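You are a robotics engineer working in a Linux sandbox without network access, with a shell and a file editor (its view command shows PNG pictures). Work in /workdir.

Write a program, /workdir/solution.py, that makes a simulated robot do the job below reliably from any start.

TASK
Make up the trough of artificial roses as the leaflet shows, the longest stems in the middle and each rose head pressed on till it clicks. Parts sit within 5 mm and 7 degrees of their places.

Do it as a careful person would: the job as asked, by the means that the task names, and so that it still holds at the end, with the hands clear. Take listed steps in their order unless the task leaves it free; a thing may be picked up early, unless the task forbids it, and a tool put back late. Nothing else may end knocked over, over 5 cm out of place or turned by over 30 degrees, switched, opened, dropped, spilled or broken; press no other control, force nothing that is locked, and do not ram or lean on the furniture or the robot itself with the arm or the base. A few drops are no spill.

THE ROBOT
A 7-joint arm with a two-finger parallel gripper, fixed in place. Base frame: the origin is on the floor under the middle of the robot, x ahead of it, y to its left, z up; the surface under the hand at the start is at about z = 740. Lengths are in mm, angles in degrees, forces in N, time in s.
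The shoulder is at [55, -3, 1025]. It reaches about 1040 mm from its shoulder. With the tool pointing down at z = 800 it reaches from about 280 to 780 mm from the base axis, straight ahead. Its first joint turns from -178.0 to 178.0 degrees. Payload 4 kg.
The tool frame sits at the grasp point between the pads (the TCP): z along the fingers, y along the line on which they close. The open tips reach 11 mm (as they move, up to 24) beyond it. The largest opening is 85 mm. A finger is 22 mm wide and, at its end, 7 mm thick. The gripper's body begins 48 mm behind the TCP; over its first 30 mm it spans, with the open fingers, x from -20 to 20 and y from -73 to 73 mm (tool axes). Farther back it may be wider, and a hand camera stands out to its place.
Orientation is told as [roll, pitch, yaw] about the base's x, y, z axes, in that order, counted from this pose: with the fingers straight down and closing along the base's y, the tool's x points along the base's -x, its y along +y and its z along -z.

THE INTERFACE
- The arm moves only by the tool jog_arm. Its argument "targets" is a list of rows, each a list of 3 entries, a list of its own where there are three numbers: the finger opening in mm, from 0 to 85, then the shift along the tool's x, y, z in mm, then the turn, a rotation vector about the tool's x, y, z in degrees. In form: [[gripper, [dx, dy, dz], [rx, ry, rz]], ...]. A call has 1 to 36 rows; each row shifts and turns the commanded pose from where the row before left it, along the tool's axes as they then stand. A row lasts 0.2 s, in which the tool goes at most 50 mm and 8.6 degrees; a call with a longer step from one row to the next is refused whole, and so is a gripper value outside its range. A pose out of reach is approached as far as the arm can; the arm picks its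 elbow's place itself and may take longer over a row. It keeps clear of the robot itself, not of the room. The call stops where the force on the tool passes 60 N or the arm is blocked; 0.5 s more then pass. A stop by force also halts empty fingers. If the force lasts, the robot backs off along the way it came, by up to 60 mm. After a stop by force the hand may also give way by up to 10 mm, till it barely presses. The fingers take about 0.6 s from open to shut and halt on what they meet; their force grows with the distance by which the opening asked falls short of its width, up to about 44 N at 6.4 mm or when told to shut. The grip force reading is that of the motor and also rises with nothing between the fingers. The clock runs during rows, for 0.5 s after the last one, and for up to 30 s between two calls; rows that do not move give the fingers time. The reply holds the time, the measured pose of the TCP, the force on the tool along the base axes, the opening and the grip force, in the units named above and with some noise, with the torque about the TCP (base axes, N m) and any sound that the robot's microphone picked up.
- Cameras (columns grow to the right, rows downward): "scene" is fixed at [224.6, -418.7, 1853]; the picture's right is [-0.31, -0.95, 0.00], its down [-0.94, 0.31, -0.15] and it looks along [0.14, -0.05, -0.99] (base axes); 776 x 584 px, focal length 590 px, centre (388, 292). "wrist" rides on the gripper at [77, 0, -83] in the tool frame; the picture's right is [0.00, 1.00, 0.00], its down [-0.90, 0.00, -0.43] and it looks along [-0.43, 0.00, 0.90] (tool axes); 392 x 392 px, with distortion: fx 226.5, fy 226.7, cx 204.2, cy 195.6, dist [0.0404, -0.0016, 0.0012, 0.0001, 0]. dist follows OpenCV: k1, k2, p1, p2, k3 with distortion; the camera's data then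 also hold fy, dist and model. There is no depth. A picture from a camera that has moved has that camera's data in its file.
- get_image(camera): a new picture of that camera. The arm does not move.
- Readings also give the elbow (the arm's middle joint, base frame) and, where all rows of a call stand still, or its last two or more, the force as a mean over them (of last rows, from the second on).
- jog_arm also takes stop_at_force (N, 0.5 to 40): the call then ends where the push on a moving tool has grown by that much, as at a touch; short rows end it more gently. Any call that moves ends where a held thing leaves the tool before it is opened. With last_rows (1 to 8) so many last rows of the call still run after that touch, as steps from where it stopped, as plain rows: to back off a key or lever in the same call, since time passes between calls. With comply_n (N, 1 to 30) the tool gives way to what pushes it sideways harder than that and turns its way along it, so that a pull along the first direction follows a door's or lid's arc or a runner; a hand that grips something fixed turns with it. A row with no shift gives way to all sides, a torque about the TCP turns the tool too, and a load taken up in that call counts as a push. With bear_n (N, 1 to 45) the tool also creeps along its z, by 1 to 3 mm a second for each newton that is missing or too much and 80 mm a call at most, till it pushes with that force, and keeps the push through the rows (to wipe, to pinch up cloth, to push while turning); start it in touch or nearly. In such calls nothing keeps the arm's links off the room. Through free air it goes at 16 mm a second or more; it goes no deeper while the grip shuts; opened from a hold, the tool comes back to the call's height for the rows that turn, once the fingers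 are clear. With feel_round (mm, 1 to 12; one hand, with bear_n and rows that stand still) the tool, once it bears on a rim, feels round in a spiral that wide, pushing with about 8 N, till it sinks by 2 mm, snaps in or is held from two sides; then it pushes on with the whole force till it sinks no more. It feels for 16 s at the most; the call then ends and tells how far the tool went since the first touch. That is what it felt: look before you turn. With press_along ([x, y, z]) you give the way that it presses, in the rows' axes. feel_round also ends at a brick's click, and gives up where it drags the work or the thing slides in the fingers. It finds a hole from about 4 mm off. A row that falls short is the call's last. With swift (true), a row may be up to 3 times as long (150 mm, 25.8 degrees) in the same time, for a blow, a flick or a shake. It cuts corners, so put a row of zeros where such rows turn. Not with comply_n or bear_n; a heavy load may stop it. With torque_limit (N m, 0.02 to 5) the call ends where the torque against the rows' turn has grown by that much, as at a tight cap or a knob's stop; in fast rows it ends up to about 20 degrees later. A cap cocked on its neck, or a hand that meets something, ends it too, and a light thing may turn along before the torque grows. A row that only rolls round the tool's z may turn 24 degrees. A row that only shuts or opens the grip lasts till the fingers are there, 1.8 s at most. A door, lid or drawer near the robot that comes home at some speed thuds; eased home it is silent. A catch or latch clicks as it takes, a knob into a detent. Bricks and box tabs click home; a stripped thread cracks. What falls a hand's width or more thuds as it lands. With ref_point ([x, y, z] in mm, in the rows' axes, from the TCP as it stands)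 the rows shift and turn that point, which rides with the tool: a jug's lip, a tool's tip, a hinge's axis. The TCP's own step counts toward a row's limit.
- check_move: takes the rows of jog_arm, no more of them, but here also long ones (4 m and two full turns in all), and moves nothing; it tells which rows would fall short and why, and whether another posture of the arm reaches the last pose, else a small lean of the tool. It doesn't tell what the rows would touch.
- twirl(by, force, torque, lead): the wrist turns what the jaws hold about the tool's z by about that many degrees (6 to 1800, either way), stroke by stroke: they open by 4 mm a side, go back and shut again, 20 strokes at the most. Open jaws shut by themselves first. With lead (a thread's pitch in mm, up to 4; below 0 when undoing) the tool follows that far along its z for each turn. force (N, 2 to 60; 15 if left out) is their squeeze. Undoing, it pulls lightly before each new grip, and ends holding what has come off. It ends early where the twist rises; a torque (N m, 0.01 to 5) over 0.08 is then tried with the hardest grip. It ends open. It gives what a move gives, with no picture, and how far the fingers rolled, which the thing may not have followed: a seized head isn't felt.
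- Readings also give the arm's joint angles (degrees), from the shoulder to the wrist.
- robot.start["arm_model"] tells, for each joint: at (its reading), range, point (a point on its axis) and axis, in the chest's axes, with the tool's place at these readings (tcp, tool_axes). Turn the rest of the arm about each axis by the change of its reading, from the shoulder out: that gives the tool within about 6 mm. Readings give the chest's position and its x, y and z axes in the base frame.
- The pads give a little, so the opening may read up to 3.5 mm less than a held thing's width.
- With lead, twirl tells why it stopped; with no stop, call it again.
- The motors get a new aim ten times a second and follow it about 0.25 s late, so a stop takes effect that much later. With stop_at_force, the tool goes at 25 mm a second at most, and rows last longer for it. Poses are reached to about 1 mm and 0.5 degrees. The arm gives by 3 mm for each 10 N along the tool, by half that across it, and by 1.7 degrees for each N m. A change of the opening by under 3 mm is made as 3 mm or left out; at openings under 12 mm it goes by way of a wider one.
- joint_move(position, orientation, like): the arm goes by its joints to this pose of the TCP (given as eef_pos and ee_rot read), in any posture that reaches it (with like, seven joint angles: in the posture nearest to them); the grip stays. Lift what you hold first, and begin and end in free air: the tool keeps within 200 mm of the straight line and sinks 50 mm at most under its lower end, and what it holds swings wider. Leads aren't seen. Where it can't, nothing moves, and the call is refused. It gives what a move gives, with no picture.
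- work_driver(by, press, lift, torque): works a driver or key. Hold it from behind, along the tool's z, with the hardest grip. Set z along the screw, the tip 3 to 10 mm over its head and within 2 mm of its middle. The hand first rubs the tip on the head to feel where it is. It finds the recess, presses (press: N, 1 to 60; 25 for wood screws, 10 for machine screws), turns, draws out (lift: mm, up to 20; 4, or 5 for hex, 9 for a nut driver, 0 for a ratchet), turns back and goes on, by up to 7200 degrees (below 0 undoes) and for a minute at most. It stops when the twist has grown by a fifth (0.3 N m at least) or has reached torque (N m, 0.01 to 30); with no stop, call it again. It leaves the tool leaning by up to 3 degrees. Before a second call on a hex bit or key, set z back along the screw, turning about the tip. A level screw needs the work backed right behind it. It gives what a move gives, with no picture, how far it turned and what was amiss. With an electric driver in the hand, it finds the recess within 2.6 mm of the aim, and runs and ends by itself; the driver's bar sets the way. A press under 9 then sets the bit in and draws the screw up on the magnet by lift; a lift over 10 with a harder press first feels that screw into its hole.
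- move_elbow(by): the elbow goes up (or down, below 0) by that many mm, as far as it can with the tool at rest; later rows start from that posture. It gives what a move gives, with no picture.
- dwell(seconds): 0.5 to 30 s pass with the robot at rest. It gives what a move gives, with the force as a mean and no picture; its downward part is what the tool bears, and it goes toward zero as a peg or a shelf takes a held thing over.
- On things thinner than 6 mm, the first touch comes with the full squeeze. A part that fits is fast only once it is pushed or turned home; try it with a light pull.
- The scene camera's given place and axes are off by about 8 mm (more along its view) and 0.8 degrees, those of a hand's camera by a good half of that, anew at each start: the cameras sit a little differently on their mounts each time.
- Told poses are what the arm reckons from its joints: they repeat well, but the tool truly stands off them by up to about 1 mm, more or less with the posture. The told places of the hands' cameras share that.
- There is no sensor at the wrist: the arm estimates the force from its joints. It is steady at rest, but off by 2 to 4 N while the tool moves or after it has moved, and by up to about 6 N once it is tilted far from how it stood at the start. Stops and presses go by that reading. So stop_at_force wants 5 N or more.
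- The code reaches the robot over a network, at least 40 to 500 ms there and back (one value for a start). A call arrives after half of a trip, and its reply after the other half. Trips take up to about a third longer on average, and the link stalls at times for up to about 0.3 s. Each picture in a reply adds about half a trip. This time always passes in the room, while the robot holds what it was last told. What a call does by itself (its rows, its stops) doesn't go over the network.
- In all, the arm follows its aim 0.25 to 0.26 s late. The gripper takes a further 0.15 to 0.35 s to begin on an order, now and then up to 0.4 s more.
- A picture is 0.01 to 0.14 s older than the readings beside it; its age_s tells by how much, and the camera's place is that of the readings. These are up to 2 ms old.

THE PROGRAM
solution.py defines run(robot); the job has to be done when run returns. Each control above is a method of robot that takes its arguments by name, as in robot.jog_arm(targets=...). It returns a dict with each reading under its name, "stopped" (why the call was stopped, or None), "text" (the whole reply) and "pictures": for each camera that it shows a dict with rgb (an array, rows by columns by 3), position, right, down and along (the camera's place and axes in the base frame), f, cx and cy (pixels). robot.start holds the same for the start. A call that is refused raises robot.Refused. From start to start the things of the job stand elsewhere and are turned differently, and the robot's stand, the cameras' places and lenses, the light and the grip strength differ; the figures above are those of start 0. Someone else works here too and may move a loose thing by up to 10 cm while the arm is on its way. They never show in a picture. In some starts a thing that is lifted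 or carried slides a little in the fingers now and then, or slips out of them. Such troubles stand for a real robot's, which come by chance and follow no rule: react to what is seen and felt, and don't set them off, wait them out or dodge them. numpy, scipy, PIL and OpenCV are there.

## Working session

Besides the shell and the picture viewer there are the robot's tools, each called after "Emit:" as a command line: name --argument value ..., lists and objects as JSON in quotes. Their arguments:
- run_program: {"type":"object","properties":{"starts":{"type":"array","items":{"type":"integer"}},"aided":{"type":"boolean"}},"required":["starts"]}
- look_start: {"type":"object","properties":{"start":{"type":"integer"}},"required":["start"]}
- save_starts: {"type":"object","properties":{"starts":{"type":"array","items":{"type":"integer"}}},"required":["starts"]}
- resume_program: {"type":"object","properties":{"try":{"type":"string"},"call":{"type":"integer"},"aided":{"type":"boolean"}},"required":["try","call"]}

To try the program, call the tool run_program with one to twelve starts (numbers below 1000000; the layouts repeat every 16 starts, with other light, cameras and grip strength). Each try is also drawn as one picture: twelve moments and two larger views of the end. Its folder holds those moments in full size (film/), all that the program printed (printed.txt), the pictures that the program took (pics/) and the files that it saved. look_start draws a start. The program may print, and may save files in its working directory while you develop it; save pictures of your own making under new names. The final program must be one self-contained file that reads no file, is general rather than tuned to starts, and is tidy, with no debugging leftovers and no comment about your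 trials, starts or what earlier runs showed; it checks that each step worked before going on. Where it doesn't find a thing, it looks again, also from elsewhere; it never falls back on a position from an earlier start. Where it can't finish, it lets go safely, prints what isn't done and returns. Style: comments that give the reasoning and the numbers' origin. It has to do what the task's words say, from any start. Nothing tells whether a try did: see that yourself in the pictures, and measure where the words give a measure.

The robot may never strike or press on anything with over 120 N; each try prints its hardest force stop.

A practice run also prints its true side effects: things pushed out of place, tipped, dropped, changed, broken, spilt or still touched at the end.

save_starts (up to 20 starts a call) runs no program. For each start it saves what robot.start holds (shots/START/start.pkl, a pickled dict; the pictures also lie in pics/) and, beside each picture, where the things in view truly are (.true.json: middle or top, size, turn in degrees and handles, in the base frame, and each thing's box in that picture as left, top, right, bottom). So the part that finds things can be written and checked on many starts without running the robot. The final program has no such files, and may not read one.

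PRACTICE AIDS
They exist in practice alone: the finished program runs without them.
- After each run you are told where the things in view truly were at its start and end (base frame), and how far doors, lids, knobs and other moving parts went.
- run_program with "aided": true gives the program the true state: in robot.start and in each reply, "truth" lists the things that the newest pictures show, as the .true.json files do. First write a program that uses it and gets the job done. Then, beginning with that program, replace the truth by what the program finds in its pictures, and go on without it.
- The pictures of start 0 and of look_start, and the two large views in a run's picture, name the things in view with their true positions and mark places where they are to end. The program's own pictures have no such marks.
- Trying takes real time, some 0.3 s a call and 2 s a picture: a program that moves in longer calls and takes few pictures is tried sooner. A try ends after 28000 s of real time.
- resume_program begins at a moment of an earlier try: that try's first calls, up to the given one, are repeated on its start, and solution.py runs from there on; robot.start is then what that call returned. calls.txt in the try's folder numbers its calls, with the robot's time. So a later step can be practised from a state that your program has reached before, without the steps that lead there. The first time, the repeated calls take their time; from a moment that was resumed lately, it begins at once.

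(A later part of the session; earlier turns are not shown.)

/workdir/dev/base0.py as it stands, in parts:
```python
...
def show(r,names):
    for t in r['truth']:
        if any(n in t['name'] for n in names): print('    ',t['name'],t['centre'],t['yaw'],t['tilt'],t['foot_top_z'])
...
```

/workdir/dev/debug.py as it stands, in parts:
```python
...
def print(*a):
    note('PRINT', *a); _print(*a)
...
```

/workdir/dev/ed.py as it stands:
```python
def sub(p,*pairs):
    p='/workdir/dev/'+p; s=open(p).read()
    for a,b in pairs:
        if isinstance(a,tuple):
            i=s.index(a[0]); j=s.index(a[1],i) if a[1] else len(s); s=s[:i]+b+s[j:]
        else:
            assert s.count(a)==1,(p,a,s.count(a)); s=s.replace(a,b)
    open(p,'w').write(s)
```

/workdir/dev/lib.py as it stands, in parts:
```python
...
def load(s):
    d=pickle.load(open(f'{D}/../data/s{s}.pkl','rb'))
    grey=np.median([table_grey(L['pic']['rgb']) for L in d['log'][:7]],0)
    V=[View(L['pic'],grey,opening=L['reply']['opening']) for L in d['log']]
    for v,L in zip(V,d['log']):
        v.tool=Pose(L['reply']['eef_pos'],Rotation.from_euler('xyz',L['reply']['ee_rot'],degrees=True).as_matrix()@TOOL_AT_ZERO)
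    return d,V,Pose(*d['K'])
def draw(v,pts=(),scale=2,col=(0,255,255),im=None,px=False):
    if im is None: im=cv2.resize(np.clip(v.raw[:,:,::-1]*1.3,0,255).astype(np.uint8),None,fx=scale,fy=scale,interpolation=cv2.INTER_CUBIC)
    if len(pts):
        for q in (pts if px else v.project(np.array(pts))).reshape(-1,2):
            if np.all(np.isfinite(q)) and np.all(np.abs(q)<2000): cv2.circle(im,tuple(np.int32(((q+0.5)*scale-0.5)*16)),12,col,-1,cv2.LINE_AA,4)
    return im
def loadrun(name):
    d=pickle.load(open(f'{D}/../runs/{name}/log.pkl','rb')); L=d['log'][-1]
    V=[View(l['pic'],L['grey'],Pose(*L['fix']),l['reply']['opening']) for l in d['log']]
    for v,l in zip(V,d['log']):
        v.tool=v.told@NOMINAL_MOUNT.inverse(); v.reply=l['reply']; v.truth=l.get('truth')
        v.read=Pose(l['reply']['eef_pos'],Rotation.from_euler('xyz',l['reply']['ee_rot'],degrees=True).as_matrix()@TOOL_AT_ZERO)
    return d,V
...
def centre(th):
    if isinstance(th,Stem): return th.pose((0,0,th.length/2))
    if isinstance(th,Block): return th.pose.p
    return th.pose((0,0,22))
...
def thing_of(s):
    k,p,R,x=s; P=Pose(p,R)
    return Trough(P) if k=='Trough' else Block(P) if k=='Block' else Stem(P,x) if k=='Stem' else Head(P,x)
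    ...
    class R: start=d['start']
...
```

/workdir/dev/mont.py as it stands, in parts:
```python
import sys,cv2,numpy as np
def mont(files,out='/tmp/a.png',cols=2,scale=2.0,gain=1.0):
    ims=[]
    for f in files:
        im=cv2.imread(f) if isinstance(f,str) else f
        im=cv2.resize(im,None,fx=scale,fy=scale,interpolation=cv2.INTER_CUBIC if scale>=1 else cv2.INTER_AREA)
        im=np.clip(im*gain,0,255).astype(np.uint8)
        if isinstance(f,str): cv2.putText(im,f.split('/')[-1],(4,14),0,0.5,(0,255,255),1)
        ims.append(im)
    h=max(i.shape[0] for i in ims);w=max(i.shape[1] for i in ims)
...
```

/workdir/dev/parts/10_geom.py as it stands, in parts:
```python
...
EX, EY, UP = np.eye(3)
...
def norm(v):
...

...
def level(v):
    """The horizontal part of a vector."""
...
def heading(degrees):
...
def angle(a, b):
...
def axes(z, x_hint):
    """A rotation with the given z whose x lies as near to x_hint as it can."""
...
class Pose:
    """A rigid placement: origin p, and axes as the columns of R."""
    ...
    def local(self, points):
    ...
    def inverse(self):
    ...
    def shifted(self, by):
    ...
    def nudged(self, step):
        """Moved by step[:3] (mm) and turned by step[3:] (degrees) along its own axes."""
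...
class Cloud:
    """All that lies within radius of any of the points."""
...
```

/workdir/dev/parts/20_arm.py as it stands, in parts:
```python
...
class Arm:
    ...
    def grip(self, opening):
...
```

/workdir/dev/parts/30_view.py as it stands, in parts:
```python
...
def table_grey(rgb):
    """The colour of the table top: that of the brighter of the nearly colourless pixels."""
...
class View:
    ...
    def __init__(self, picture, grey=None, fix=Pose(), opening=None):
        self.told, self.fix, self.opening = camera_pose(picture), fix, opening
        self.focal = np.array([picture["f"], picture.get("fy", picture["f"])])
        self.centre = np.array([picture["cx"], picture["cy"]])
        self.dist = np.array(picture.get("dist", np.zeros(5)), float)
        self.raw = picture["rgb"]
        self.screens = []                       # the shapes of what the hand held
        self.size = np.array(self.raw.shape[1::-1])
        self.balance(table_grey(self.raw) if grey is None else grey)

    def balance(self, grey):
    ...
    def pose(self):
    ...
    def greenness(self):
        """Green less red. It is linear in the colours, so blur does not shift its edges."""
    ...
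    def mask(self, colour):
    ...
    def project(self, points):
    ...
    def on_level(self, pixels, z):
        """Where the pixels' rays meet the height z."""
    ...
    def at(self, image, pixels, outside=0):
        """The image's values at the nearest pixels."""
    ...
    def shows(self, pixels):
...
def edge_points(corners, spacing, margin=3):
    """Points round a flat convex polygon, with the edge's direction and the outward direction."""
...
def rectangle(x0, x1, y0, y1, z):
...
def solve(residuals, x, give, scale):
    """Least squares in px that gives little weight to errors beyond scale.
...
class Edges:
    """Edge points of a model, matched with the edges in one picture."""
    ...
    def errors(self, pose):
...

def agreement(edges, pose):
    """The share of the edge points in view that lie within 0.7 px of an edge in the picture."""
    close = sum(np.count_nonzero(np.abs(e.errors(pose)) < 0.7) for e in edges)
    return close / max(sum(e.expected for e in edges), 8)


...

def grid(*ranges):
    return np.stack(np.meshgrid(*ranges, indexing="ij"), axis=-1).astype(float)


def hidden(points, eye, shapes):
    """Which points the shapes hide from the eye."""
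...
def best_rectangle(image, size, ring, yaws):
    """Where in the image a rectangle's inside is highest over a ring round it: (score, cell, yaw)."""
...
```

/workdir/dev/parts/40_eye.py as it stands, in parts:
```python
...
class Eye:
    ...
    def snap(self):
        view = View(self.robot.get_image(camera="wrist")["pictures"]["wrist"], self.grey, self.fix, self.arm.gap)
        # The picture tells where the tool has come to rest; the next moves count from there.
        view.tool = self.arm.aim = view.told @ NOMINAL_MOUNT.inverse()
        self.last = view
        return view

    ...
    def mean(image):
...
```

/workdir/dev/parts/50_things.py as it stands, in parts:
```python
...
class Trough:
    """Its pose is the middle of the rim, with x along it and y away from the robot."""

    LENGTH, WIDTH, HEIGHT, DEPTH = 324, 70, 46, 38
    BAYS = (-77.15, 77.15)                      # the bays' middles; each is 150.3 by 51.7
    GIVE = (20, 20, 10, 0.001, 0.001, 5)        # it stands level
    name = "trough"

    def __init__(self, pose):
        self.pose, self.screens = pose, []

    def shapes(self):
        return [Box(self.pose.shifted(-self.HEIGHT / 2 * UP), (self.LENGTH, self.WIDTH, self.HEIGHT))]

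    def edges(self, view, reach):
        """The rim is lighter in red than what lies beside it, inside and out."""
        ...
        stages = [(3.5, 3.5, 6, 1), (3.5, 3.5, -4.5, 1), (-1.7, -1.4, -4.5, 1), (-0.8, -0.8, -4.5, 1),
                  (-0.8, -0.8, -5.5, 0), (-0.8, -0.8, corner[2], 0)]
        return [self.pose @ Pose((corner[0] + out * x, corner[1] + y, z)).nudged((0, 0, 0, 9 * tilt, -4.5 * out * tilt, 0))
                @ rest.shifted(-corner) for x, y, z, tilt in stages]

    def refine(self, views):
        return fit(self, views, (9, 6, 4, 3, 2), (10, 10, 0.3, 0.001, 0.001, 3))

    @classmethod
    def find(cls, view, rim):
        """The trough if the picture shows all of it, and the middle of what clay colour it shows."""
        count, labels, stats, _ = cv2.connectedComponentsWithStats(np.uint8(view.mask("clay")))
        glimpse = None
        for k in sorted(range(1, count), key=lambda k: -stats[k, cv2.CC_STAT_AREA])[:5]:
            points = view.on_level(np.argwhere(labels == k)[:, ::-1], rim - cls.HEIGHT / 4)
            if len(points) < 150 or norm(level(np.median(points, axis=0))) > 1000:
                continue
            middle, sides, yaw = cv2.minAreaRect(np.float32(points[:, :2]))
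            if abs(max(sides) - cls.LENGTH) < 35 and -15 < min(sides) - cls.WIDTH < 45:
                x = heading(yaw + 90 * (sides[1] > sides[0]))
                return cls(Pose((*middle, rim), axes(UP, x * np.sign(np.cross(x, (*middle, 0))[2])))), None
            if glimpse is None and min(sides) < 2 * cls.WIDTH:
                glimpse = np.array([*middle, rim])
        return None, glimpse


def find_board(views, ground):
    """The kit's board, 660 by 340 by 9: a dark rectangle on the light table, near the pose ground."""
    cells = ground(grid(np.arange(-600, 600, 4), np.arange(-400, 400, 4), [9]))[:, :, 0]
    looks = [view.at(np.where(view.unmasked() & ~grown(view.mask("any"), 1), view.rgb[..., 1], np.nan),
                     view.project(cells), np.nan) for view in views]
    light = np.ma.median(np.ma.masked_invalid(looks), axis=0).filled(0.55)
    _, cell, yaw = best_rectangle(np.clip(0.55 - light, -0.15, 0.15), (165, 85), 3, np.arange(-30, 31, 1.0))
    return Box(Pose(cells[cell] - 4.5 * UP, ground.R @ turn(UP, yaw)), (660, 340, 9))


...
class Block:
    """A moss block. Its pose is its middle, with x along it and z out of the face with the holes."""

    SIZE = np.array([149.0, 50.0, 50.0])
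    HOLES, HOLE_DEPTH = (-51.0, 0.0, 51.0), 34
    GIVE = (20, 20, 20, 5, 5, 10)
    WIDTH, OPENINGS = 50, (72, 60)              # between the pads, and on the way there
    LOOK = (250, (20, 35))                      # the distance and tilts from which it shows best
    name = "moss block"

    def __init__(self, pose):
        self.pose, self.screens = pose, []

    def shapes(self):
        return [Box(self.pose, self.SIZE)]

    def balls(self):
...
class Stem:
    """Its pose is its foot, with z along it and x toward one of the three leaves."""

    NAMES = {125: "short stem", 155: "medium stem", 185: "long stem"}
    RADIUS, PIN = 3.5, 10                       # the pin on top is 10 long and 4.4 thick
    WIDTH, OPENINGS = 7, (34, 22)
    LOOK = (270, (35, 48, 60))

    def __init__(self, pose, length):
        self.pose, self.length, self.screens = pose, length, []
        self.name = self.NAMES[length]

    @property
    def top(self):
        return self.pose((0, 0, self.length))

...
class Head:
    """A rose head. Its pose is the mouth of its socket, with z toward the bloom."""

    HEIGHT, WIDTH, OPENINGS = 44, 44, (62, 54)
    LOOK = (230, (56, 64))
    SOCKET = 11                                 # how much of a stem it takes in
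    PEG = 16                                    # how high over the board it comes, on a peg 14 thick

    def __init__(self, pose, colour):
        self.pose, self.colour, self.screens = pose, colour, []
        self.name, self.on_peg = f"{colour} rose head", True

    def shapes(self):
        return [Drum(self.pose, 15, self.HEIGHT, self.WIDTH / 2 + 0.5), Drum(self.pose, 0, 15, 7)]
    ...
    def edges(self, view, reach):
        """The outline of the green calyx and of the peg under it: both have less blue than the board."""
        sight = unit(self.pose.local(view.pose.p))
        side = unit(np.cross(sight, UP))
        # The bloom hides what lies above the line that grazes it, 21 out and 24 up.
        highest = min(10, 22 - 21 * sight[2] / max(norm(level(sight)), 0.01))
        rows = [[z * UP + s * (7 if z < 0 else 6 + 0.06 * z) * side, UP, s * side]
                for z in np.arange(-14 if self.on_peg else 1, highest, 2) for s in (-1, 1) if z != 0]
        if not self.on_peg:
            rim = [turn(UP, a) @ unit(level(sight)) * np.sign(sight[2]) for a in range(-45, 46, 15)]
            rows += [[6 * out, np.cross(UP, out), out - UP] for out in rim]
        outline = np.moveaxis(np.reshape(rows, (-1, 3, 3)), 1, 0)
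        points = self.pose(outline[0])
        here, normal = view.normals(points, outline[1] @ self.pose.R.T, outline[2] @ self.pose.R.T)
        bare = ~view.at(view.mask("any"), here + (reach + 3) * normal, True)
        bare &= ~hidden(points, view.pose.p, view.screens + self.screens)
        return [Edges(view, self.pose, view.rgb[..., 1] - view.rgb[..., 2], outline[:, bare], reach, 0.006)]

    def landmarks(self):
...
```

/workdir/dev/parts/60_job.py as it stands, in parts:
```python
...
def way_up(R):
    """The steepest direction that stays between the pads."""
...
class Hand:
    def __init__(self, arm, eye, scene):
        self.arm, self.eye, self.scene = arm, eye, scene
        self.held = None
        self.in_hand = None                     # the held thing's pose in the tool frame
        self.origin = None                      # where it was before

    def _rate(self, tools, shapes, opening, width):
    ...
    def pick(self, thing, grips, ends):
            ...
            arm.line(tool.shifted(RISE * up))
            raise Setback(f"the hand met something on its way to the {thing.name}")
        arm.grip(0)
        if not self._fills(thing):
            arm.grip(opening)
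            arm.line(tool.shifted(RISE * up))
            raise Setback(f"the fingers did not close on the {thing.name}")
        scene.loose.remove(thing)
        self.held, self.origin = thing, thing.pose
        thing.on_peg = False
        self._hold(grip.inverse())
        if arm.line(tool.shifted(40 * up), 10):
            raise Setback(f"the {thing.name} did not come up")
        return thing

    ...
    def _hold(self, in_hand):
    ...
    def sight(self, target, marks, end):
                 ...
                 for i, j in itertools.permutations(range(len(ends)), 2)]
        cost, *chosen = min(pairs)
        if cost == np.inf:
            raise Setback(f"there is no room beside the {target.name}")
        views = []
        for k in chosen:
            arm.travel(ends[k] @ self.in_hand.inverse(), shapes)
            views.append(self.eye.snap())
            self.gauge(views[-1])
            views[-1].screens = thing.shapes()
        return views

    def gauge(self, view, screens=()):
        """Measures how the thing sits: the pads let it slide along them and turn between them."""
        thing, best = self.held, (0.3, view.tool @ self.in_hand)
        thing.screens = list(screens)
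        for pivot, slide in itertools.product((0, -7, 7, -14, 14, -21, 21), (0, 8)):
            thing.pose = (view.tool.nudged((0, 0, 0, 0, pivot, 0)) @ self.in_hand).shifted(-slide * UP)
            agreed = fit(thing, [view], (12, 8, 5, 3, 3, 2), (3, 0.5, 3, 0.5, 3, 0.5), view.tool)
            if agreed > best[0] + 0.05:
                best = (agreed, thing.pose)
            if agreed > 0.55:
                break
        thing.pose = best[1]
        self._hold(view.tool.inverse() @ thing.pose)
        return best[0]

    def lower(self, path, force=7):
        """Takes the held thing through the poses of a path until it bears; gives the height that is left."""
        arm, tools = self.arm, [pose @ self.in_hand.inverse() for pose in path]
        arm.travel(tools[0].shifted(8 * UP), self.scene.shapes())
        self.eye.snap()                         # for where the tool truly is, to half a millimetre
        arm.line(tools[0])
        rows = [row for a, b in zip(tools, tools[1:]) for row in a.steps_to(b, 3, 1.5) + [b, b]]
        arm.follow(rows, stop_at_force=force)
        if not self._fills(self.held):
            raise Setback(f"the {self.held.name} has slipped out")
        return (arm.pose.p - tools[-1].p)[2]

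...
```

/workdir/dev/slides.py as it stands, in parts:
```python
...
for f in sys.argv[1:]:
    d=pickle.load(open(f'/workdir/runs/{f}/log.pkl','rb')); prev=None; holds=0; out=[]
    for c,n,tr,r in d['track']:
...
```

View /tmp/a.png

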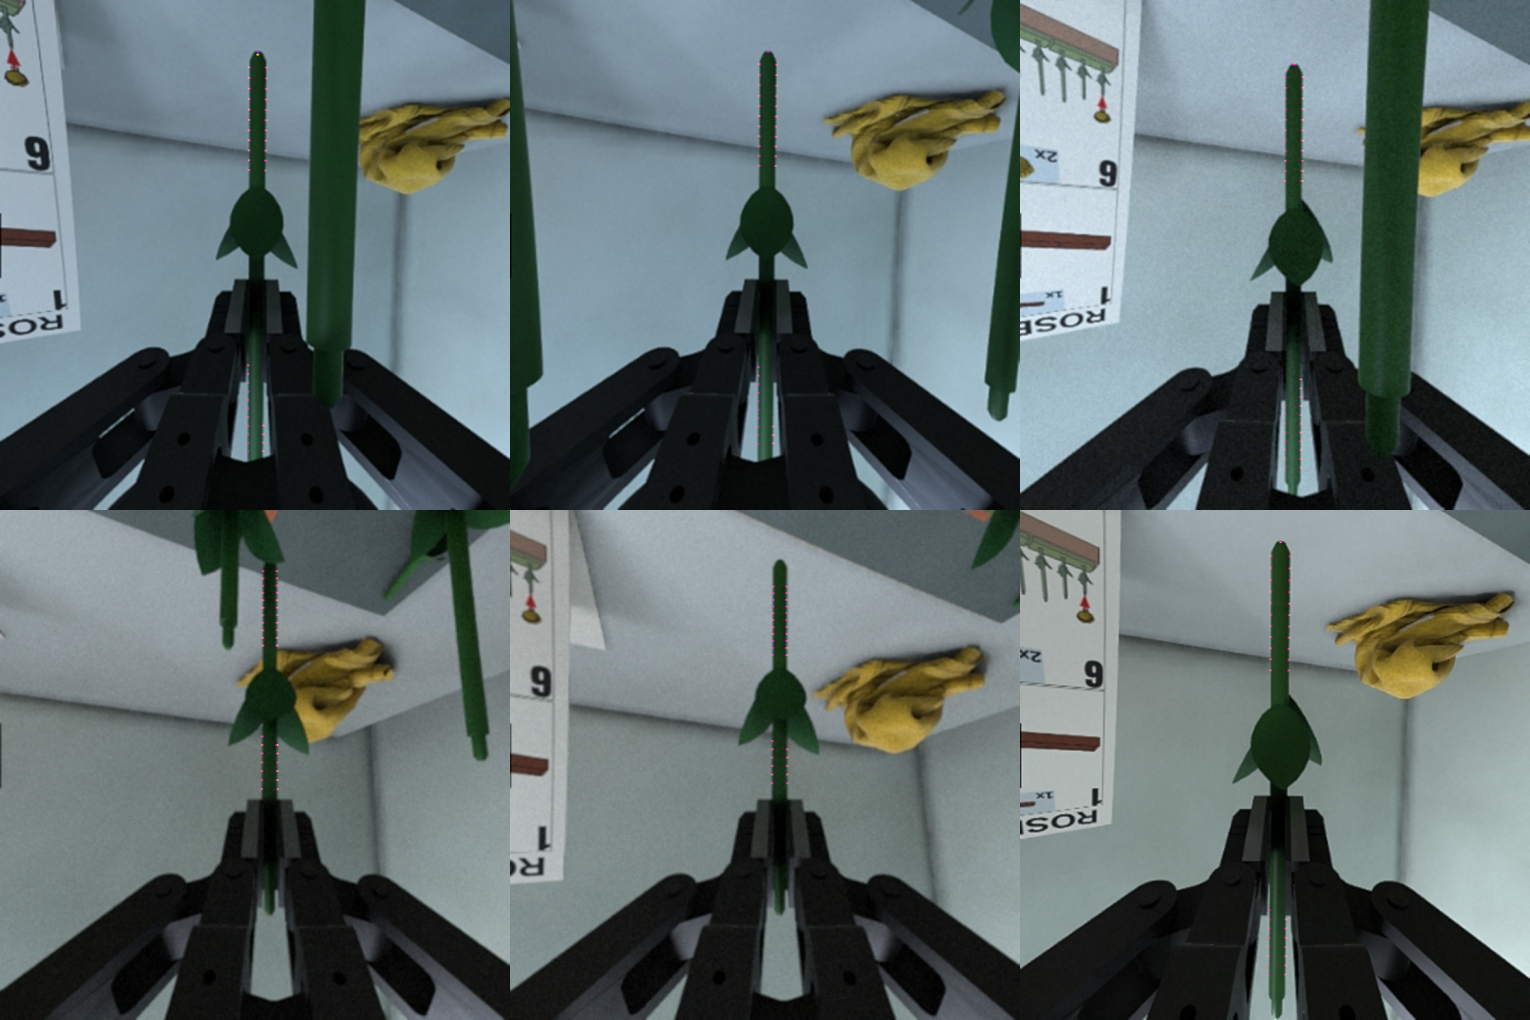

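```bash
cd /workdir && cat > /tmp/e.py <<'E'
import sys; sys.path.insert(0,'/workdir/dev')
from ed import sub
sub('parts/30_view.py',
 (('def agreement(','def grid('),'''def agreement(edges, pose, bias=0.0):
    """The share of the edge points in view that lie within 0.7 px of an edge in the picture."""
    close = sum(np.count_nonzero(np.abs(e.errors(pose) + bias) < 0.7) for e in edges)
    return close / max(sum(e.expected for e in edges), 8)


def fit(thing, views, reaches, give, pivot=None):
    """Moves a thing so that its outline meets the pictures' edges; gives the agreement.

    give is along and about the axes of the pose pivot, which is the thing's own if left out.
    Blur makes dark things a little slimmer, which is not to be taken for distance: that is the
    seventh unknown, in px.
    """
    pivot = pivot or thing.pose
    rest, x = pivot.inverse() @ thing.pose, np.zeros(7)
    for reach in reaches:
        edges = [e for view in views for e in thing.edges(view, reach)]
        x = solve(lambda x: np.concatenate([e.errors(pivot.nudged(x) @ rest) for e in edges]) + x[6],
                  x, (*give, thing.BLUR), reach / 4)
        thing.pose = pivot.nudged(x) @ rest
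    return agreement(edges, thing.pose, x[6])


'''),
 ('''        self.screens = []                       # the shapes of what the hand held
''','''        self.screens = []                       # the shape of what the hand held
'''))
sub('parts/40_eye.py',
 ('''        self.last = view
''','''        if self.arm.load is not None:
            view.screens = [Cloud(view.tool(self.arm.load[:, :3]), 11)]
        self.last = view
'''))
sub('parts/50_things.py',
 ('''    GIVE = (20, 20, 10, 0.001, 0.001, 5)        # it stands level
''','''    GIVE = (20, 20, 10, 0.001, 0.001, 5)        # it stands level
    BLUR = 0.001
'''),
 ('''    GIVE = (20, 20, 20, 5, 5, 10)
''','''    GIVE = (20, 20, 20, 5, 5, 10)
    BLUR = 0.001
    PIVOTS = (0, -7, 7, -14, 14, -21, 21)       # how it may have turned between the pads
'''),
 ('''    WIDTH, OPENINGS = 7, (34, 22)
''','''    WIDTH, OPENINGS = 7, (34, 22)
    BLUR, PIVOTS = 1, (0,)
'''),
 ('''    HEIGHT, WIDTH, OPENINGS = 44, 44, (62, 54)
''','''    HEIGHT, WIDTH, OPENINGS = 44, 44, (62, 54)
    BLUR, PIVOTS = 0.5, (0,)
'''),
 ('''        bare = ~view.at(view.mask("any"), here + (reach + 3) * normal, True)
        bare &= ~hidden(points, view.pose.p, view.screens + self.screens)
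        return [Edges(view, self.pose, view.rgb[..., 1] - view.rgb[..., 2], outline[:, bare], reach, 0.006)]
''','''        bare = ~view.at(view.mask("any" if self.on_peg else "green"), here + (reach + 3) * normal, True)
        bare &= ~hidden(points, view.pose.p, view.screens + self.screens)
        image = view.rgb[..., 1] - view.rgb[..., 2] if self.on_peg else view.greenness.clip(0)
        return [Edges(view, self.pose, image, outline[:, bare], reach, 0.006)]
'''))
sub('parts/60_job.py',
 ('''        self.in_hand = None                     # the held thing's pose in the tool frame
        self.origin = None                      # where it was before
''','''        self.in_hand = None                     # the held thing's pose in the tool frame
        self.origin = self.gripped = None       # its pose and its in_hand as the fingers closed
'''),
 ('''        self.held, self.origin = thing, thing.pose
        thing.on_peg = False
        self._hold(grip.inverse())
''','''        self.held, self.origin, self.gripped = thing, thing.pose, grip.inverse()
        thing.on_peg = False
        self._hold(self.gripped)
'''),
 ('''            self.gauge(views[-1])
            views[-1].screens = thing.shapes()
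''','''            self.gauge(views[-1])
'''),
 (('    def gauge(','    def lower('),'''    def gauge(self, view, screens=()):
        """Measures how the thing sits now.

        A shift along the camera's line of sight does not show. So each measure starts from the
        grip, and expects what happens there: the thing slides the way it hangs, now or as it was
        lifted, and a block that has met something turns between the pads.
        """
        thing, tool, view = self.held, view.tool, copy.copy(view)
        thing.screens, view.screens = list(screens), []
        up = way_up(tool.R)
        hang = Pose(tool.p, axes(up, np.cross(tool.y, up)))
        across = 0.7 + 2.5 * norm(level(tool.R @ self.gripped.R @ self.origin.R[2]))
        best = (0.3, tool @ self.in_hand)
        for pivot, slide in itertools.product(thing.PIVOTS, (0, 8)):
            thing.pose = (tool.nudged((0, 0, 0, 0, pivot, 0)) @ self.gripped).shifted(-slide * up)
            agreed = fit(thing, [view], (12, 8, 5, 3, 3, 2), (across, 0.7, 4, 0.7, 0.4 * len(thing.PIVOTS), 0.7), hang)
            if agreed > best[0] + 0.05:
                best = (agreed, thing.pose)
            if agreed > 0.55:
                break
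        thing.pose = best[1]
        self._hold(tool.inverse() @ thing.pose)
        return best[0]

'''))
E
python3 /tmp/e.py; cat > dev/gtest.py <<'E'
import sys; sys.path.insert(0,'/workdir/dev')
from lib import *
for run in sys.argv[1:]:
    d,V=loadrun(run); print('##',run)
    class A: load=None
    hand=Hand(A,None,None); last=None
    for k,f in enumerate(d['fits']):
        if 'before' in f and f['before'][0][0]!='Trough' and 'after' in f and len(f['views'])==5: origin=thing_of(f['after'][0]).pose; n0=f['views'][-1]; last=None
        if 'in_hand' not in f: continue
        th=thing_of(f['held'][0]); v=V[f['views'][0]]; th.on_peg=False
        if last is None:
            hand.gripped=hand.in_hand=Pose(*f['in_hand']); hand.origin=origin; last=1
            T=[t for t in V[n0].truth if th.name in t['name']]; th.pose=origin
            t0=min(T,key=lambda t:norm(centre(th)-t['centre'])); off=origin.local(np.array(t0['centre'],float))
        hand.held=th
        if isinstance(th,Block): continue
        q=hand.gauge(v); base=v.tool@hand.gripped
        T=[t for t in v.truth if th.name in t['name']]
        t=min(T,key=lambda t:norm(base(off)-t['centre'])) if T else None
        F=axes(UP,np.cross(v.tool.y,UP))
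        print(k,th.name[:5],'lean',round(angle(v.tool.z,-UP)),'q%.2f'%q,'foot',((th.pose.p-base.p)@F).round(1),'mid',((th.pose(off)-base(off))@F).round(1),'true',t and ((t['centre']-base(off))@F).round(1))
E
python3 dev/gtest.py 019_start3 019_start13 019_start5 015_start1| sed 's/  */ /g'
```

```text
## 019_start3
21 short lean 45 q1.00 foot [-1.9 0.5 0.5] mid [-1.8 0.2 0.5] true [-1.6 0.6 -1.3]
22 short lean 45 q0.91 foot [-0.4 0.5 -1.1] mid [-0.4 0.2 -1.1] true [-1.8 0.9 -0.7]
29 short lean 45 q0.94 foot [-2.1 0.7 -0.4] mid [-2.1 0.3 -0.4] true [-2.2 -1.1 -1.6]
30 short lean 46 q1.00 foot [-1.9 0.8 -0.6] mid [-1.9 0.3 -0.6] true [-2. -0.7 -1.6]
35 mediu lean 15 q1.00 foot [-0.4 -0.1 1.9] mid [-0.2 -0. 1.9] true [-0.3 0.1 -0.2]
36 mediu lean 15 q1.00 foot [-0.6 -0.1 1.8] mid [-0.4 -0.1 1.8] true [ 0.3 -0.4 -0.8]
41 mediu lean 15 q1.00 foot [-0.9 -0.1 2.2] mid [-0.6 -0. 2.2] true [ 0.2 -0.5 -0.8]
42 mediu lean 16 q1.05 foot [-0.2 -0.2 -1. ] mid [-0.1 -0.1 -1. ] true [ 0.5 -0.8 -0.4]
47 long lean 15 q0.88 foot [0.2 0.5 2. ] mid [0.1 0.1 2. ] true [ 0.4 -0.1 -0.2]
48 long lean 15 q0.88 foot [ 0.3 -0.3 2. ] mid [ 0.2 -0. 2. ] true [ 0.4 -0.7 0.1]
53 long lean 15 q1.00 foot [0.9 0.1 2. ] mid [ 0.5 -0. 2. ] true [-0.3 -0.3 -0.9]
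54 long lean 15 q0.88 foot [0.4 0.3 2.2] mid [0.3 0. 2.2] true [-0.3 -0.4 -0.8]
59 yello lean 18 q0.89 foot [ 0.1 -0.4 2.8] mid [ 0.1 -0.4 2.8] true [ 0.5 -0.2 1.1]
60 yello lean 17 q0.78 foot [ 0.1 -0.4 2.8] mid [ 0.1 -0.3 2.8] true [-0.2 0.3 1. ]
63 yello lean 14 q0.78 foot [ 0.2 -0.3 2.8] mid [ 0.2 -0.3 2.8] true [0. 0.4 1.1]
64 yello lean 12 q1.00 foot [ 0.2 -0.5 2.9] mid [ 0.2 -0.4 2.9] true [-0.2 0.2 1.5]
67 yello lean 12 q0.89 foot [ 0.2 -0.4 2.8] mid [ 0.2 -0.4 2.8] true [ 0.1 -0.5 1.4]
68 yello lean 12 q1.00 foot [ 0.3 -0.5 2.9] mid [ 0.2 -0.4 2.9] true [-0.1 -0.4 0.6]
## 019_start13
17 short lean 15 q0.83 foot [-0.2 0.4 5.4] mid [-0.1 0.2 5.4] true [ 4.3 -1.1 -0.4]
18 short lean 16 q1.00 foot [-0.7 0.3 5.4] mid [-0.5 0.2 5.4] true [ 4.7 -1.2 0. ]
23 short lean 15 q0.96 foot [-0.4 0.2 3.2] mid [-0.2 0.1 3.2] true [-0.2 -0.2 2.1]
24 short lean 15 q1.00 foot [-0.2 0.1 3.2] mid [-0.1 0. 3.2] true [ 0.3 -0.4 2.3]
29 mediu lean 15 q1.00 foot [-0.7 0.3 2.9] mid [-0.4 0.2 2.9] true [ 0.6 1.3 -0.9]
30 mediu lean 16 q1.00 foot [-0.5 0.2 2.9] mid [-0.3 0.1 2.9] true [ 0.4 0.5 -0.1]
35 mediu lean 45 q0.98 foot [-3.5 -0.4 0.7] mid [-3.4 -0.2 0.7] true [-2.2 -0.6 -1.9]
36 mediu lean 46 q0.93 foot [-1.4 -0.6 -1.9] mid [-1.4 -0.2 -1.9] true [-2.8 -1.3 -1.9]
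41 long lean 15 q1.00 foot [-1.2 -0.1 4. ] mid [-0.6 0.1 3.9] true [-0.6 1. -0.3]
42 long lean 16 q1.00 foot [-1.2 0.2 3.8] mid [-0.7 0.1 3.8] true [-0.9 0.3 -0.7]
53 long lean 70 q0.95 foot [-0.1 0.1 -1.3] mid [-0.1 -0.1 -1.3] true [-1.2 0.4 0.3]
54 long lean 70 q0.98 foot [-0.1 0.1 -1.2] mid [-0.1 -0.1 -1.2] true [-0.8 0.7 0.2]
66 long lean 70 q0.98 foot [ 0.1 0.1 -0.7] mid [ 0.1 -0.1 -0.7] true [-1.1 0.7 0.4]
67 long lean 70 q0.98 foot [ 0.2 0.1 -0.7] mid [ 0.1 -0.1 -0.7] true [-0.8 0.4 0. ]
79 long lean 70 q0.98 foot [ 0.2 0.1 -0.5] mid [ 0.2 -0. -0.5] true [-0.6 0.7 0. ]
80 long lean 69 q0.98 foot [ 0.2 0.1 -0.5] mid [ 0.2 -0.1 -0.5] true [ 0.2 0.3 -0.5]
88 long lean 70 q0.98 foot [-0.1 0.3 -1.2] mid [-0.1 -0.1 -1.2] true [-0.2 0.4 0.4]
89 long lean 70 q1.00 foot [-0.1 0.3 -1.2] mid [-0.1 -0.1 -1.2] true [-0.5 0.1 0.6]
97 long lean 70 q0.98 foot [ 0.1 0.1 -0.7] mid [ 0.1 -0.1 -0.7] true [-0.9 -1.3 0.1]
98 long lean 71 q0.98 foot [ 0.1 0.1 -0.7] mid [ 0.1 -0. -0.7] true [-1.1 -0.7 -0.5]
110 long lean 70 q1.00 foot [ 0.2 0.3 -0.3] mid [ 0.2 -0.1 -0.3] true [-0.8 -0.3 -0.6]
111 long lean 69 q0.95 foot [ 0.2 0.3 -0.4] mid [ 0.2 -0.1 -0.4] true [-0.7 -0.4 0.2]
## 019_start5
17 short lean 45 q1.00 foot [-1.6 0.4 0.9] mid [-1.5 0.1 0.9] true [-0.1 -0.1 0.6]
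18 short lean 45 q1.00 foot [-1.1 0.4 1.1] mid [-1.1 0.2 1.1] true [-0.1 -0.4 1.2]
23 short lean 58 q0.91 foot [ 0. -0.2 -0.9] mid [ 0. -0.2 -0.9] true [ 0.3 -1.4 0.5]
24 short lean 59 q0.97 foot [-0.5 -0.1 -0.6] mid [-0.5 -0.2 -0.6] true [ 0. -0.9 0.4]
29 mediu lean 58 q1.00 foot [-0.6 -0.2 1. ] mid [-0.6 -0.2 1. ] true [-0.4 -0.6 1.3]
30 mediu lean 54 q1.00 foot [-0.4 -0.2 1. ] mid [-0.4 -0.2 1. ] true [0.2 0.1 1.1]
32 mediu lean 55 q1.00 foot [ 0.3 -0.2 1.2] mid [ 0.2 -0.1 1.2] true [ 0.7 -0.6 1.3]
33 mediu lean 52 q1.00 foot [-0.4 -0.2 1. ] mid [-0.4 -0.1 1. ] true [0.2 0. 1.4]
45 mediu lean 45 q0.98 foot [-1. 0.9 0. ] mid [-0.9 0.2 0. ] true [0.3 1.4 0.3]
46 mediu lean 43 q0.78 foot [-1.2 1.2 0. ] mid [-1.1 0.4 -0. ] true [-0.4 1.6 0.6]
48 mediu lean 44 q1.00 foot [-1.1 0.8 0.3] mid [-1. 0.2 0.3] true [-0. 2.1 0.8]
49 mediu lean 44 q0.87 foot [-0.9 1. 0. ] mid [-0.9 0.3 0. ] true [-0.2 1.2 0.2]
51 mediu lean 44 q0.88 foot [-1.5 0.8 0.4] mid [-1.4 0.2 0.4] true [-0.7 1.8 0.5]
52 mediu lean 45 q1.00 foot [-1. 0.7 0.3] mid [-1. 0.2 0.3] true [-0.5 1.9 0.7]
58 mediu lean 45 q0.93 foot [-1.8 0.3 0.5] mid [-1.7 0.1 0.5] true [ 0.3 2.1 -0.5]
59 mediu lean 46 q0.86 foot [-1.3 0.5 0.2] mid [-1.2 0.2 0.2] true [ 0.2 2.4 -0. ]
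66 mediu lean 45 q0.96 foot [-0.2 0.3 0.4] mid [-0.2 0.1 0.4] true [0.2 1.5 1.3]
67 mediu lean 43 q1.00 foot [-0. 0.5 0.6] mid [-0. 0.1 0.6] true [-0.1 1.9 1.1]
69 mediu lean 43 q1.00 foot [-0.5 0.2 0.3] mid [-0.5 0. 0.3] true [0.2 2.2 1.3]
70 mediu lean 44 q1.00 foot [-0.8 0.2 0.8] mid [-0.7 0. 0.8] true [0.7 1.9 1. ]
72 mediu lean 44 q0.98 foot [-0.2 0.3 0.7] mid [-0.2 0.1 0.7] true [0.3 1.6 0.7]
73 mediu lean 43 q0.98 foot [-0.1 0.3 0.4] mid [-0.1 0.1 0.4] true [0.2 1.6 1.5]
79 mediu lean 45 q1.00 foot [-1. 0.1 0.4] mid [-0.9 -0. 0.4] true [0.3 0.7 0. ]
80 mediu lean 45 q0.97 foot [-0.3 0.3 0.3] mid [-0.3 0.1 0.3] true [ 0.4 1. -0.4]
82 mediu lean 43 q1.00 foot [-0.7 0.2 0.5] mid [-0.7 0. 0.5] true [ 0.3 1.6 -0.1]
83 mediu lean 43 q0.92 foot [-0.5 0.1 0.5] mid [-0.5 0. 0.5] true [ 0.4 1.7 -0.6]
85 mediu lean 43 q1.00 foot [-0.7 0.2 0.4] mid [-0.6 0. 0.4] true [ 0.4 1.3 -0.2]
86 mediu lean 43 q1.00 foot [-0.9 0.1 0.4] mid [-0.8 -0. 0.4] true [ 0.7 1.7 -0.6]
94 mediu lean 58 q0.94 foot [-1.4 -0.2 -0.1] mid [-1.4 -0.1 -0.1] true [0.2 1.9 0.3]
95 mediu lean 58 q1.00 foot [-1.4 -0.2 0. ] mid [-1.3 -0.2 0. ] true [0.1 1.3 0.5]
97 mediu lean 55 q0.97 foot [-1.9 -0.2 -0. ] mid [-1.8 -0.2 -0. ] true [0.1 1.3 0.1]
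98 mediu lean 54 q0.97 foot [-1.8 -0.2 0.2] mid [-1.7 -0.1 0.2] true [-0.2 1.3 0.4]
100 mediu lean 53 q1.00 foot [0.2 0.2 0.4] mid [ 0.2 -0. 0.4] true [-0.4 2. 0.3]
101 mediu lean 52 q1.00 foot [-1.4 -0.3 0.2] mid [-1.4 -0.2 0.2] true [-0.3 2. 1. ]
## 015_start1
15 short lean 15 q0.88 foot [-0.3 -0.1 3.9] mid [-0.1 -0. 3.9] true [-0.5 1.1 0.2]
16 short lean 16 q1.00 foot [ 0.1 0.1 -0.1] mid [ 0. 0.1 -0.1] true [0.2 0.3 0.6]
21 short lean 15 q0.96 foot [-0.7 0.2 2.8] mid [-0.4 0.1 2.8] true [-1.5 2. 0.6]
22 short lean 15 q1.00 foot [ 0.4 -0.1 -0.2] mid [ 0.3 -0. -0.2] true [-1.7 2. 0. ]
27 mediu lean 15 q1.00 foot [-1. -0. 1.6] mid [-0.6 -0. 1.6] true [-1. 0.4 0.5]
28 mediu lean 16 q0.96 foot [-1. -0.3 1.6] mid [-0.7 -0.1 1.6] true [-1.5 0.5 0.1]
33 mediu lean 15 q1.00 foot [-0.6 -0.1 1.1] mid [-0.4 -0.1 1.1] true [-1.4 0.1 -0.3]
34 mediu lean 12 q1.00 foot [-0.1 0.1 1. ] mid [-0.1 0. 1. ] true [-1.2 0.4 0.1]
39 long lean 15 q1.00 foot [-1.1 -0.1 2. ] mid [-0.6 -0. 2. ] true [-0.6 -0.5 0.5]
40 long lean 16 q1.00 foot [-0.9 -0.3 1.8] mid [-0.5 -0.1 1.8] true [-0.3 -0.3 0.8]
45 long lean 15 q1.00 foot [-0. 0.1 1.6] mid [-0. 0. 1.6] true [ 0.5 -0.6 1.2]
46 long lean 15 q1.00 foot [-0.1 -0.3 1.6] mid [-0.1 -0.1 1.5] true [ 0.2 -0.9 0.2]
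51 yello lean 25 q1.00 foot [0.1 0.2 2.3] mid [0.1 0.2 2.3] true [0.6 0.3 0.2]
52 yello lean 25 q0.30 foot [0.1 0.2 2.3] mid [0.1 0.2 2.3] true [0.1 0.3 0.5]
56 yello lean 25 q1.00 foot [ 0. -0. 1.3] mid [ 0. -0. 1.3] true [-0.6 -0.3 -0.2]
57 yello lean 25 q1.00 foot [0.1 0.3 1.6] mid [0.1 0.2 1.6] true [-0.5 -0. 0.6]
61 pink lean 25 q1.00 foot [0.1 0.2 1.5] mid [0.1 0.2 1.5] true [ 0.2 0.2 -0.2]
62 pink lean 24 q0.30 foot [0.1 0.2 1.5] mid [0.1 0.2 1.5] true [0.3 0.6 0.4]
66 pink lean 25 q1.00 foot [ 0.1 -0.2 1.8] mid [ 0.1 -0.1 1.8] true [-0.2 0.3 1.1]
67 pink lean 25 q1.00 foot [ 0. -0.2 2. ] mid [ 0. -0.1 2. ] true [-0.6 0.1 0.3]
71 white lean 25 q1.00 foot [ 0. -0.3 1.4] mid [ 0. -0.2 1.4] true [ 0.6 0.3 -0.6]
72 white lean 25 q1.00 foot [ 0.1 -0.4 1.3] mid [ 0.1 -0.3 1.3] true [ 0.4 1. -0.4]
76 white lean 25 q1.00 foot [ 0.1 -0.3 2.5] mid [ 0.1 -0.2 2.5] true [ 0.1 -0. 0.8]
77 white lean 25 q1.00 foot [ 0.1 -0.3 2.4] mid [ 0.1 -0.2 2.4] true [ 0.3 -0.8 0.2]
```

```bash
cd /workdir && python3 - <<'E'
import json,glob,collections
c=collections.Counter()
for f in glob.glob('shots/*/pics/*scene*.true.json'):
    T=json.load(open(f)); T=T if isinstance(T,list) else T.get('things',T)
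    for t in T:
        if 'stem' in t['name'] and t['tilt']>10: c[(t['name'],t['tilt'],round(t['centre'][2]))]+=1
print(sorted(c.items()))
E
cat > /tmp/e.py <<'E'
import sys; sys.path.insert(0,'/workdir/dev')
from ed import sub
sub('parts/50_things.py',
 ('''            rows += [[6 * out, np.cross(UP, out), out - UP] for out in rim]''','''            rows += [[5.3 * out + 0.8 * UP, np.cross(UP, out), out - UP] for out in rim]'''),
 ('''(10, 10, 0.3, 0.001, 0.001, 3))''','''(4, 4, 0.3, 0.001, 0.001, 1.5))'''),
 (('''    @classmethod
    def find(cls, view, rim):''','def find_board('),'''    @classmethod
    def find(cls, view, rim):
        """The trough if the picture shows all of it, and the middle of what clay colour it shows."""
        count, labels, stats, _ = cv2.connectedComponentsWithStats(np.uint8(view.mask("clay")))
        # Moss and leaves may cover most of its top.
        likely, glimpse = view.mask("clay") + 0.6 * view.mask("green"), None
        for k in sorted(range(1, count), key=lambda k: -stats[k, cv2.CC_STAT_AREA])[:5]:
            points = view.on_level(np.argwhere(labels == k)[:, ::-1], rim - cls.HEIGHT / 4)
            middle, sides, _ = cv2.minAreaRect(np.float32(points[:, :2]))
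            if len(points) < 150 or norm(middle) > 1000 or min(sides) > 2 * cls.WIDTH:
                continue
            if abs(max(sides) - cls.LENGTH) < 40:
                cells = grid(*[np.arange(-200, 201, 4)] * 2, [0])[:, :, 0] + (*middle, rim - cls.HEIGHT / 4)
                score, cell, yaw = best_rectangle(view.at(likely, view.project(cells)), (82, 19), 3, range(0, 180, 2))
                if score > 0.4:
                    x = heading(yaw) * np.sign(np.cross(heading(yaw), cells[cell])[2])
                    return cls(Pose(level(cells[cell]) + rim * UP, axes(UP, x))), None
            if glimpse is None:
                glimpse = np.array([*middle, rim])
        return None, glimpse


'''))
E
python3 /tmp/e.py; cat > /tmp/t.py <<'E'
import sys; sys.path.insert(0,'/workdir/dev')
from lib import *
import os
for run in sorted(os.listdir('/workdir/runs')):
    if int(run[:3])<10 or not os.path.exists(f'/workdir/runs/{run}/log.pkl'): continue
    try: d,V=loadrun(run)
    except Exception as e: continue
    out=[]
    ns=list(range(min(3,len(V))))+([111,125] if run=='019_start3' else [])+([len(V)-10] if run in('019_start5','019_start12','019_start14') else [])
    for n in ns:
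        v=V[n]; T=[t for t in v.truth or [] if 'trough' in t['name']]
        if n<3: v.fix=Pose(); v.balance(table_grey(v.raw))
        t,g=Trough.find(v,795)
        if t and T:
            e=t.pose.local(np.array(T[0]['centre'],float))[:2]; a=(np.degrees(np.arctan2(t.pose.x[1],t.pose.x[0]))-T[0]['yaw']+45)%90-45
            out.append(f'{n}:{e.round().astype(int)}{a:.0f}')
            if n<3 and len(ns)==3: break
        else: out.append(f'{n}:'+('g' if g is not None else '-'))
    print(run[4:].replace('start','s'),*out,end=' | ')
E
python3 /tmp/t.py
```

```text
[(('long stem', 90, 783), 2), (('long stem', 96, 759), 2), (('long stem', 101, 758), 4), (('long stem', 101, 764), 6), (('medium stem', 74, 767), 2), (('medium stem', 81, 754), 2), (('medium stem', 81, 767), 4), (('medium stem', 88, 758), 2), (('medium stem', 90, 767), 2), (('medium stem', 105, 760), 2), (('short stem', 78, 764), 2), (('short stem', 81, 751), 2), (('short stem', 81, 756), 4), (('short stem', 81, 765), 6)]
s12 0:[-8 -2]-1 | s13 0:[-6 -4]-1 | s14 0:[4 3]1 | s3 0:g 1:- 2:g | s4 0:- 1:g 2:g | s5 0:- 1:[-15  -1]-1 | s9 0:- 1:g 2:g | s0 0:[-2  0]1 | s4 0:- 1:g 2:g | s8 0:- 1:[0 8]-1 | s1 0:[-1 -1]-1 | s8 0:- 1:[0 8]-1 | s0 0:[-2  0]1 | s1 0:[-1 -1]-1 | s13 0:[-6 -6]-1 | s3 0:g 1:- 2:g | s4 0:- 1:g 2:g | s8 0:- 1:[0 8]-1 | s10 0:[-2 -4]-0 | s12 0:[-27   1]-1 | s13 0:[-6 -5]-1 | s14 0:[4 3]-1 | s3 0:g 1:- 2:g | s4 0:- 1:g 2:g | s5 0:- 1:[-4 -1]1 | s8 0:- 1:[0 8]-1 | s12 0:[-12   0]-1 1:g 2:g 238:[4 0]1 | s13 0:[-7 -6]-1 | s14 0:[4 3]-1 1:[ 1 -2]1 2:[ 1 -3]1 253:g | s3 0:g 1:- 2:g 111:- 125:- | s4 0:- 1:g 2:g | s5 0:- 1:[-17  -2]-1 2:- 317:- | 
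```

```bash
cd /workdir && cat > /tmp/e.py <<'E'
import sys; sys.path.insert(0,'/workdir/dev')
from ed import sub
sub('parts/50_things.py',
 ('''                    return cls(Pose(level(cells[cell]) + rim * UP, axes(UP, x))), None
''','''                    # Its long wall always shows, and tells best where the ends are.
                    along = np.percentile((points - cells[cell]) @ x, (0.5, 99.5)).mean()
                    return cls(Pose(level(cells[cell]) + along * x + rim * UP, axes(UP, x))), None
'''))
E
python3 /tmp/e.py; sed -i "s/T=\[t for t in v.truth or \[\] if 'trough' in t\['name'\]\]/T=[t for w in V[:n+12][::-1] for t in w.truth or [] if 'trough' in t['name']]/; s/range(min(3,len(V)))/range(min(7,len(V)))/; s/n<3/n<7/g; s/len(ns)==3/len(ns)==7/; s/<10 or/<16 or/" /tmp/t.py; python3 /tmp/t.py
```

```text
s10 0:[-2 -4]-0 | s12 0:[-24   1]-1 | s13 0:[-7 -5]-1 | s14 0:[4 3]-1 | s3 0:g 1:[ 4 -3]-1 | s4 0:[-5 -1]-1 | s5 0:[6 7]-3 | s8 0:- 1:[0 8]-1 | s12 0:[-24   0]-1 1:g 2:g 3:[ 3 -4]-1 4:[  3 -10]-1 5:[  3 -12]-1 6:[  1 -10]-1 238:[2 0]1 | s13 0:[-7 -6]-1 | s14 0:[4 3]-1 1:[ 1 -2]1 2:[ 1 -3]1 3:[ 1 -2]-1 4:[-3  2]-1 5:[-2  2]-1 6:[-3  2]-1 253:g | s3 0:g 1:[ 6 -4]-1 2:g 3:g 4:g 5:[-2 -6]-1 6:[-2 -6]1 111:[ 0 -1]1 125:[ 0 -1]1 | s4 0:[-5 -1]-3 | s5 0:[6 6]-3 1:[-14  -2]-1 2:[-2  0]-1 3:[2 0]1 4:[-1  2]1 5:[-1  2]1 6:[-2  2]1 317:[ 2 -1]1 | 
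```

```bash
cd /workdir && cat > /tmp/v.py <<'E'
import sys; sys.path.insert(0,'/workdir/dev')
from lib import *
ims=[]
for run,n in (('019_start12',0),('019_start5',1)):
    d,V=loadrun(run); v=V[n]; v.fix=Pose(); v.balance(table_grey(v.raw))
    t,g=Trough.find(v,795); im=draw(v)
    m=cv2.resize(np.uint8(v.mask('clay')),None,fx=2,fy=2)>0; im[m]=(255,0,255)
    draw(v,t.pose(edge_points(rectangle(-162,162,-35,35,0),6)[0]),im=im); ims.append(im); print(d['log'][-1]['fix'][0])
mont(ims,cols=2,scale=0.6)
E
python3 /tmp/v.py
```

```text
[2.21655469 2.45766193 9.50673782]
[-1.65080916  1.76131033 -0.3868202 ]
```

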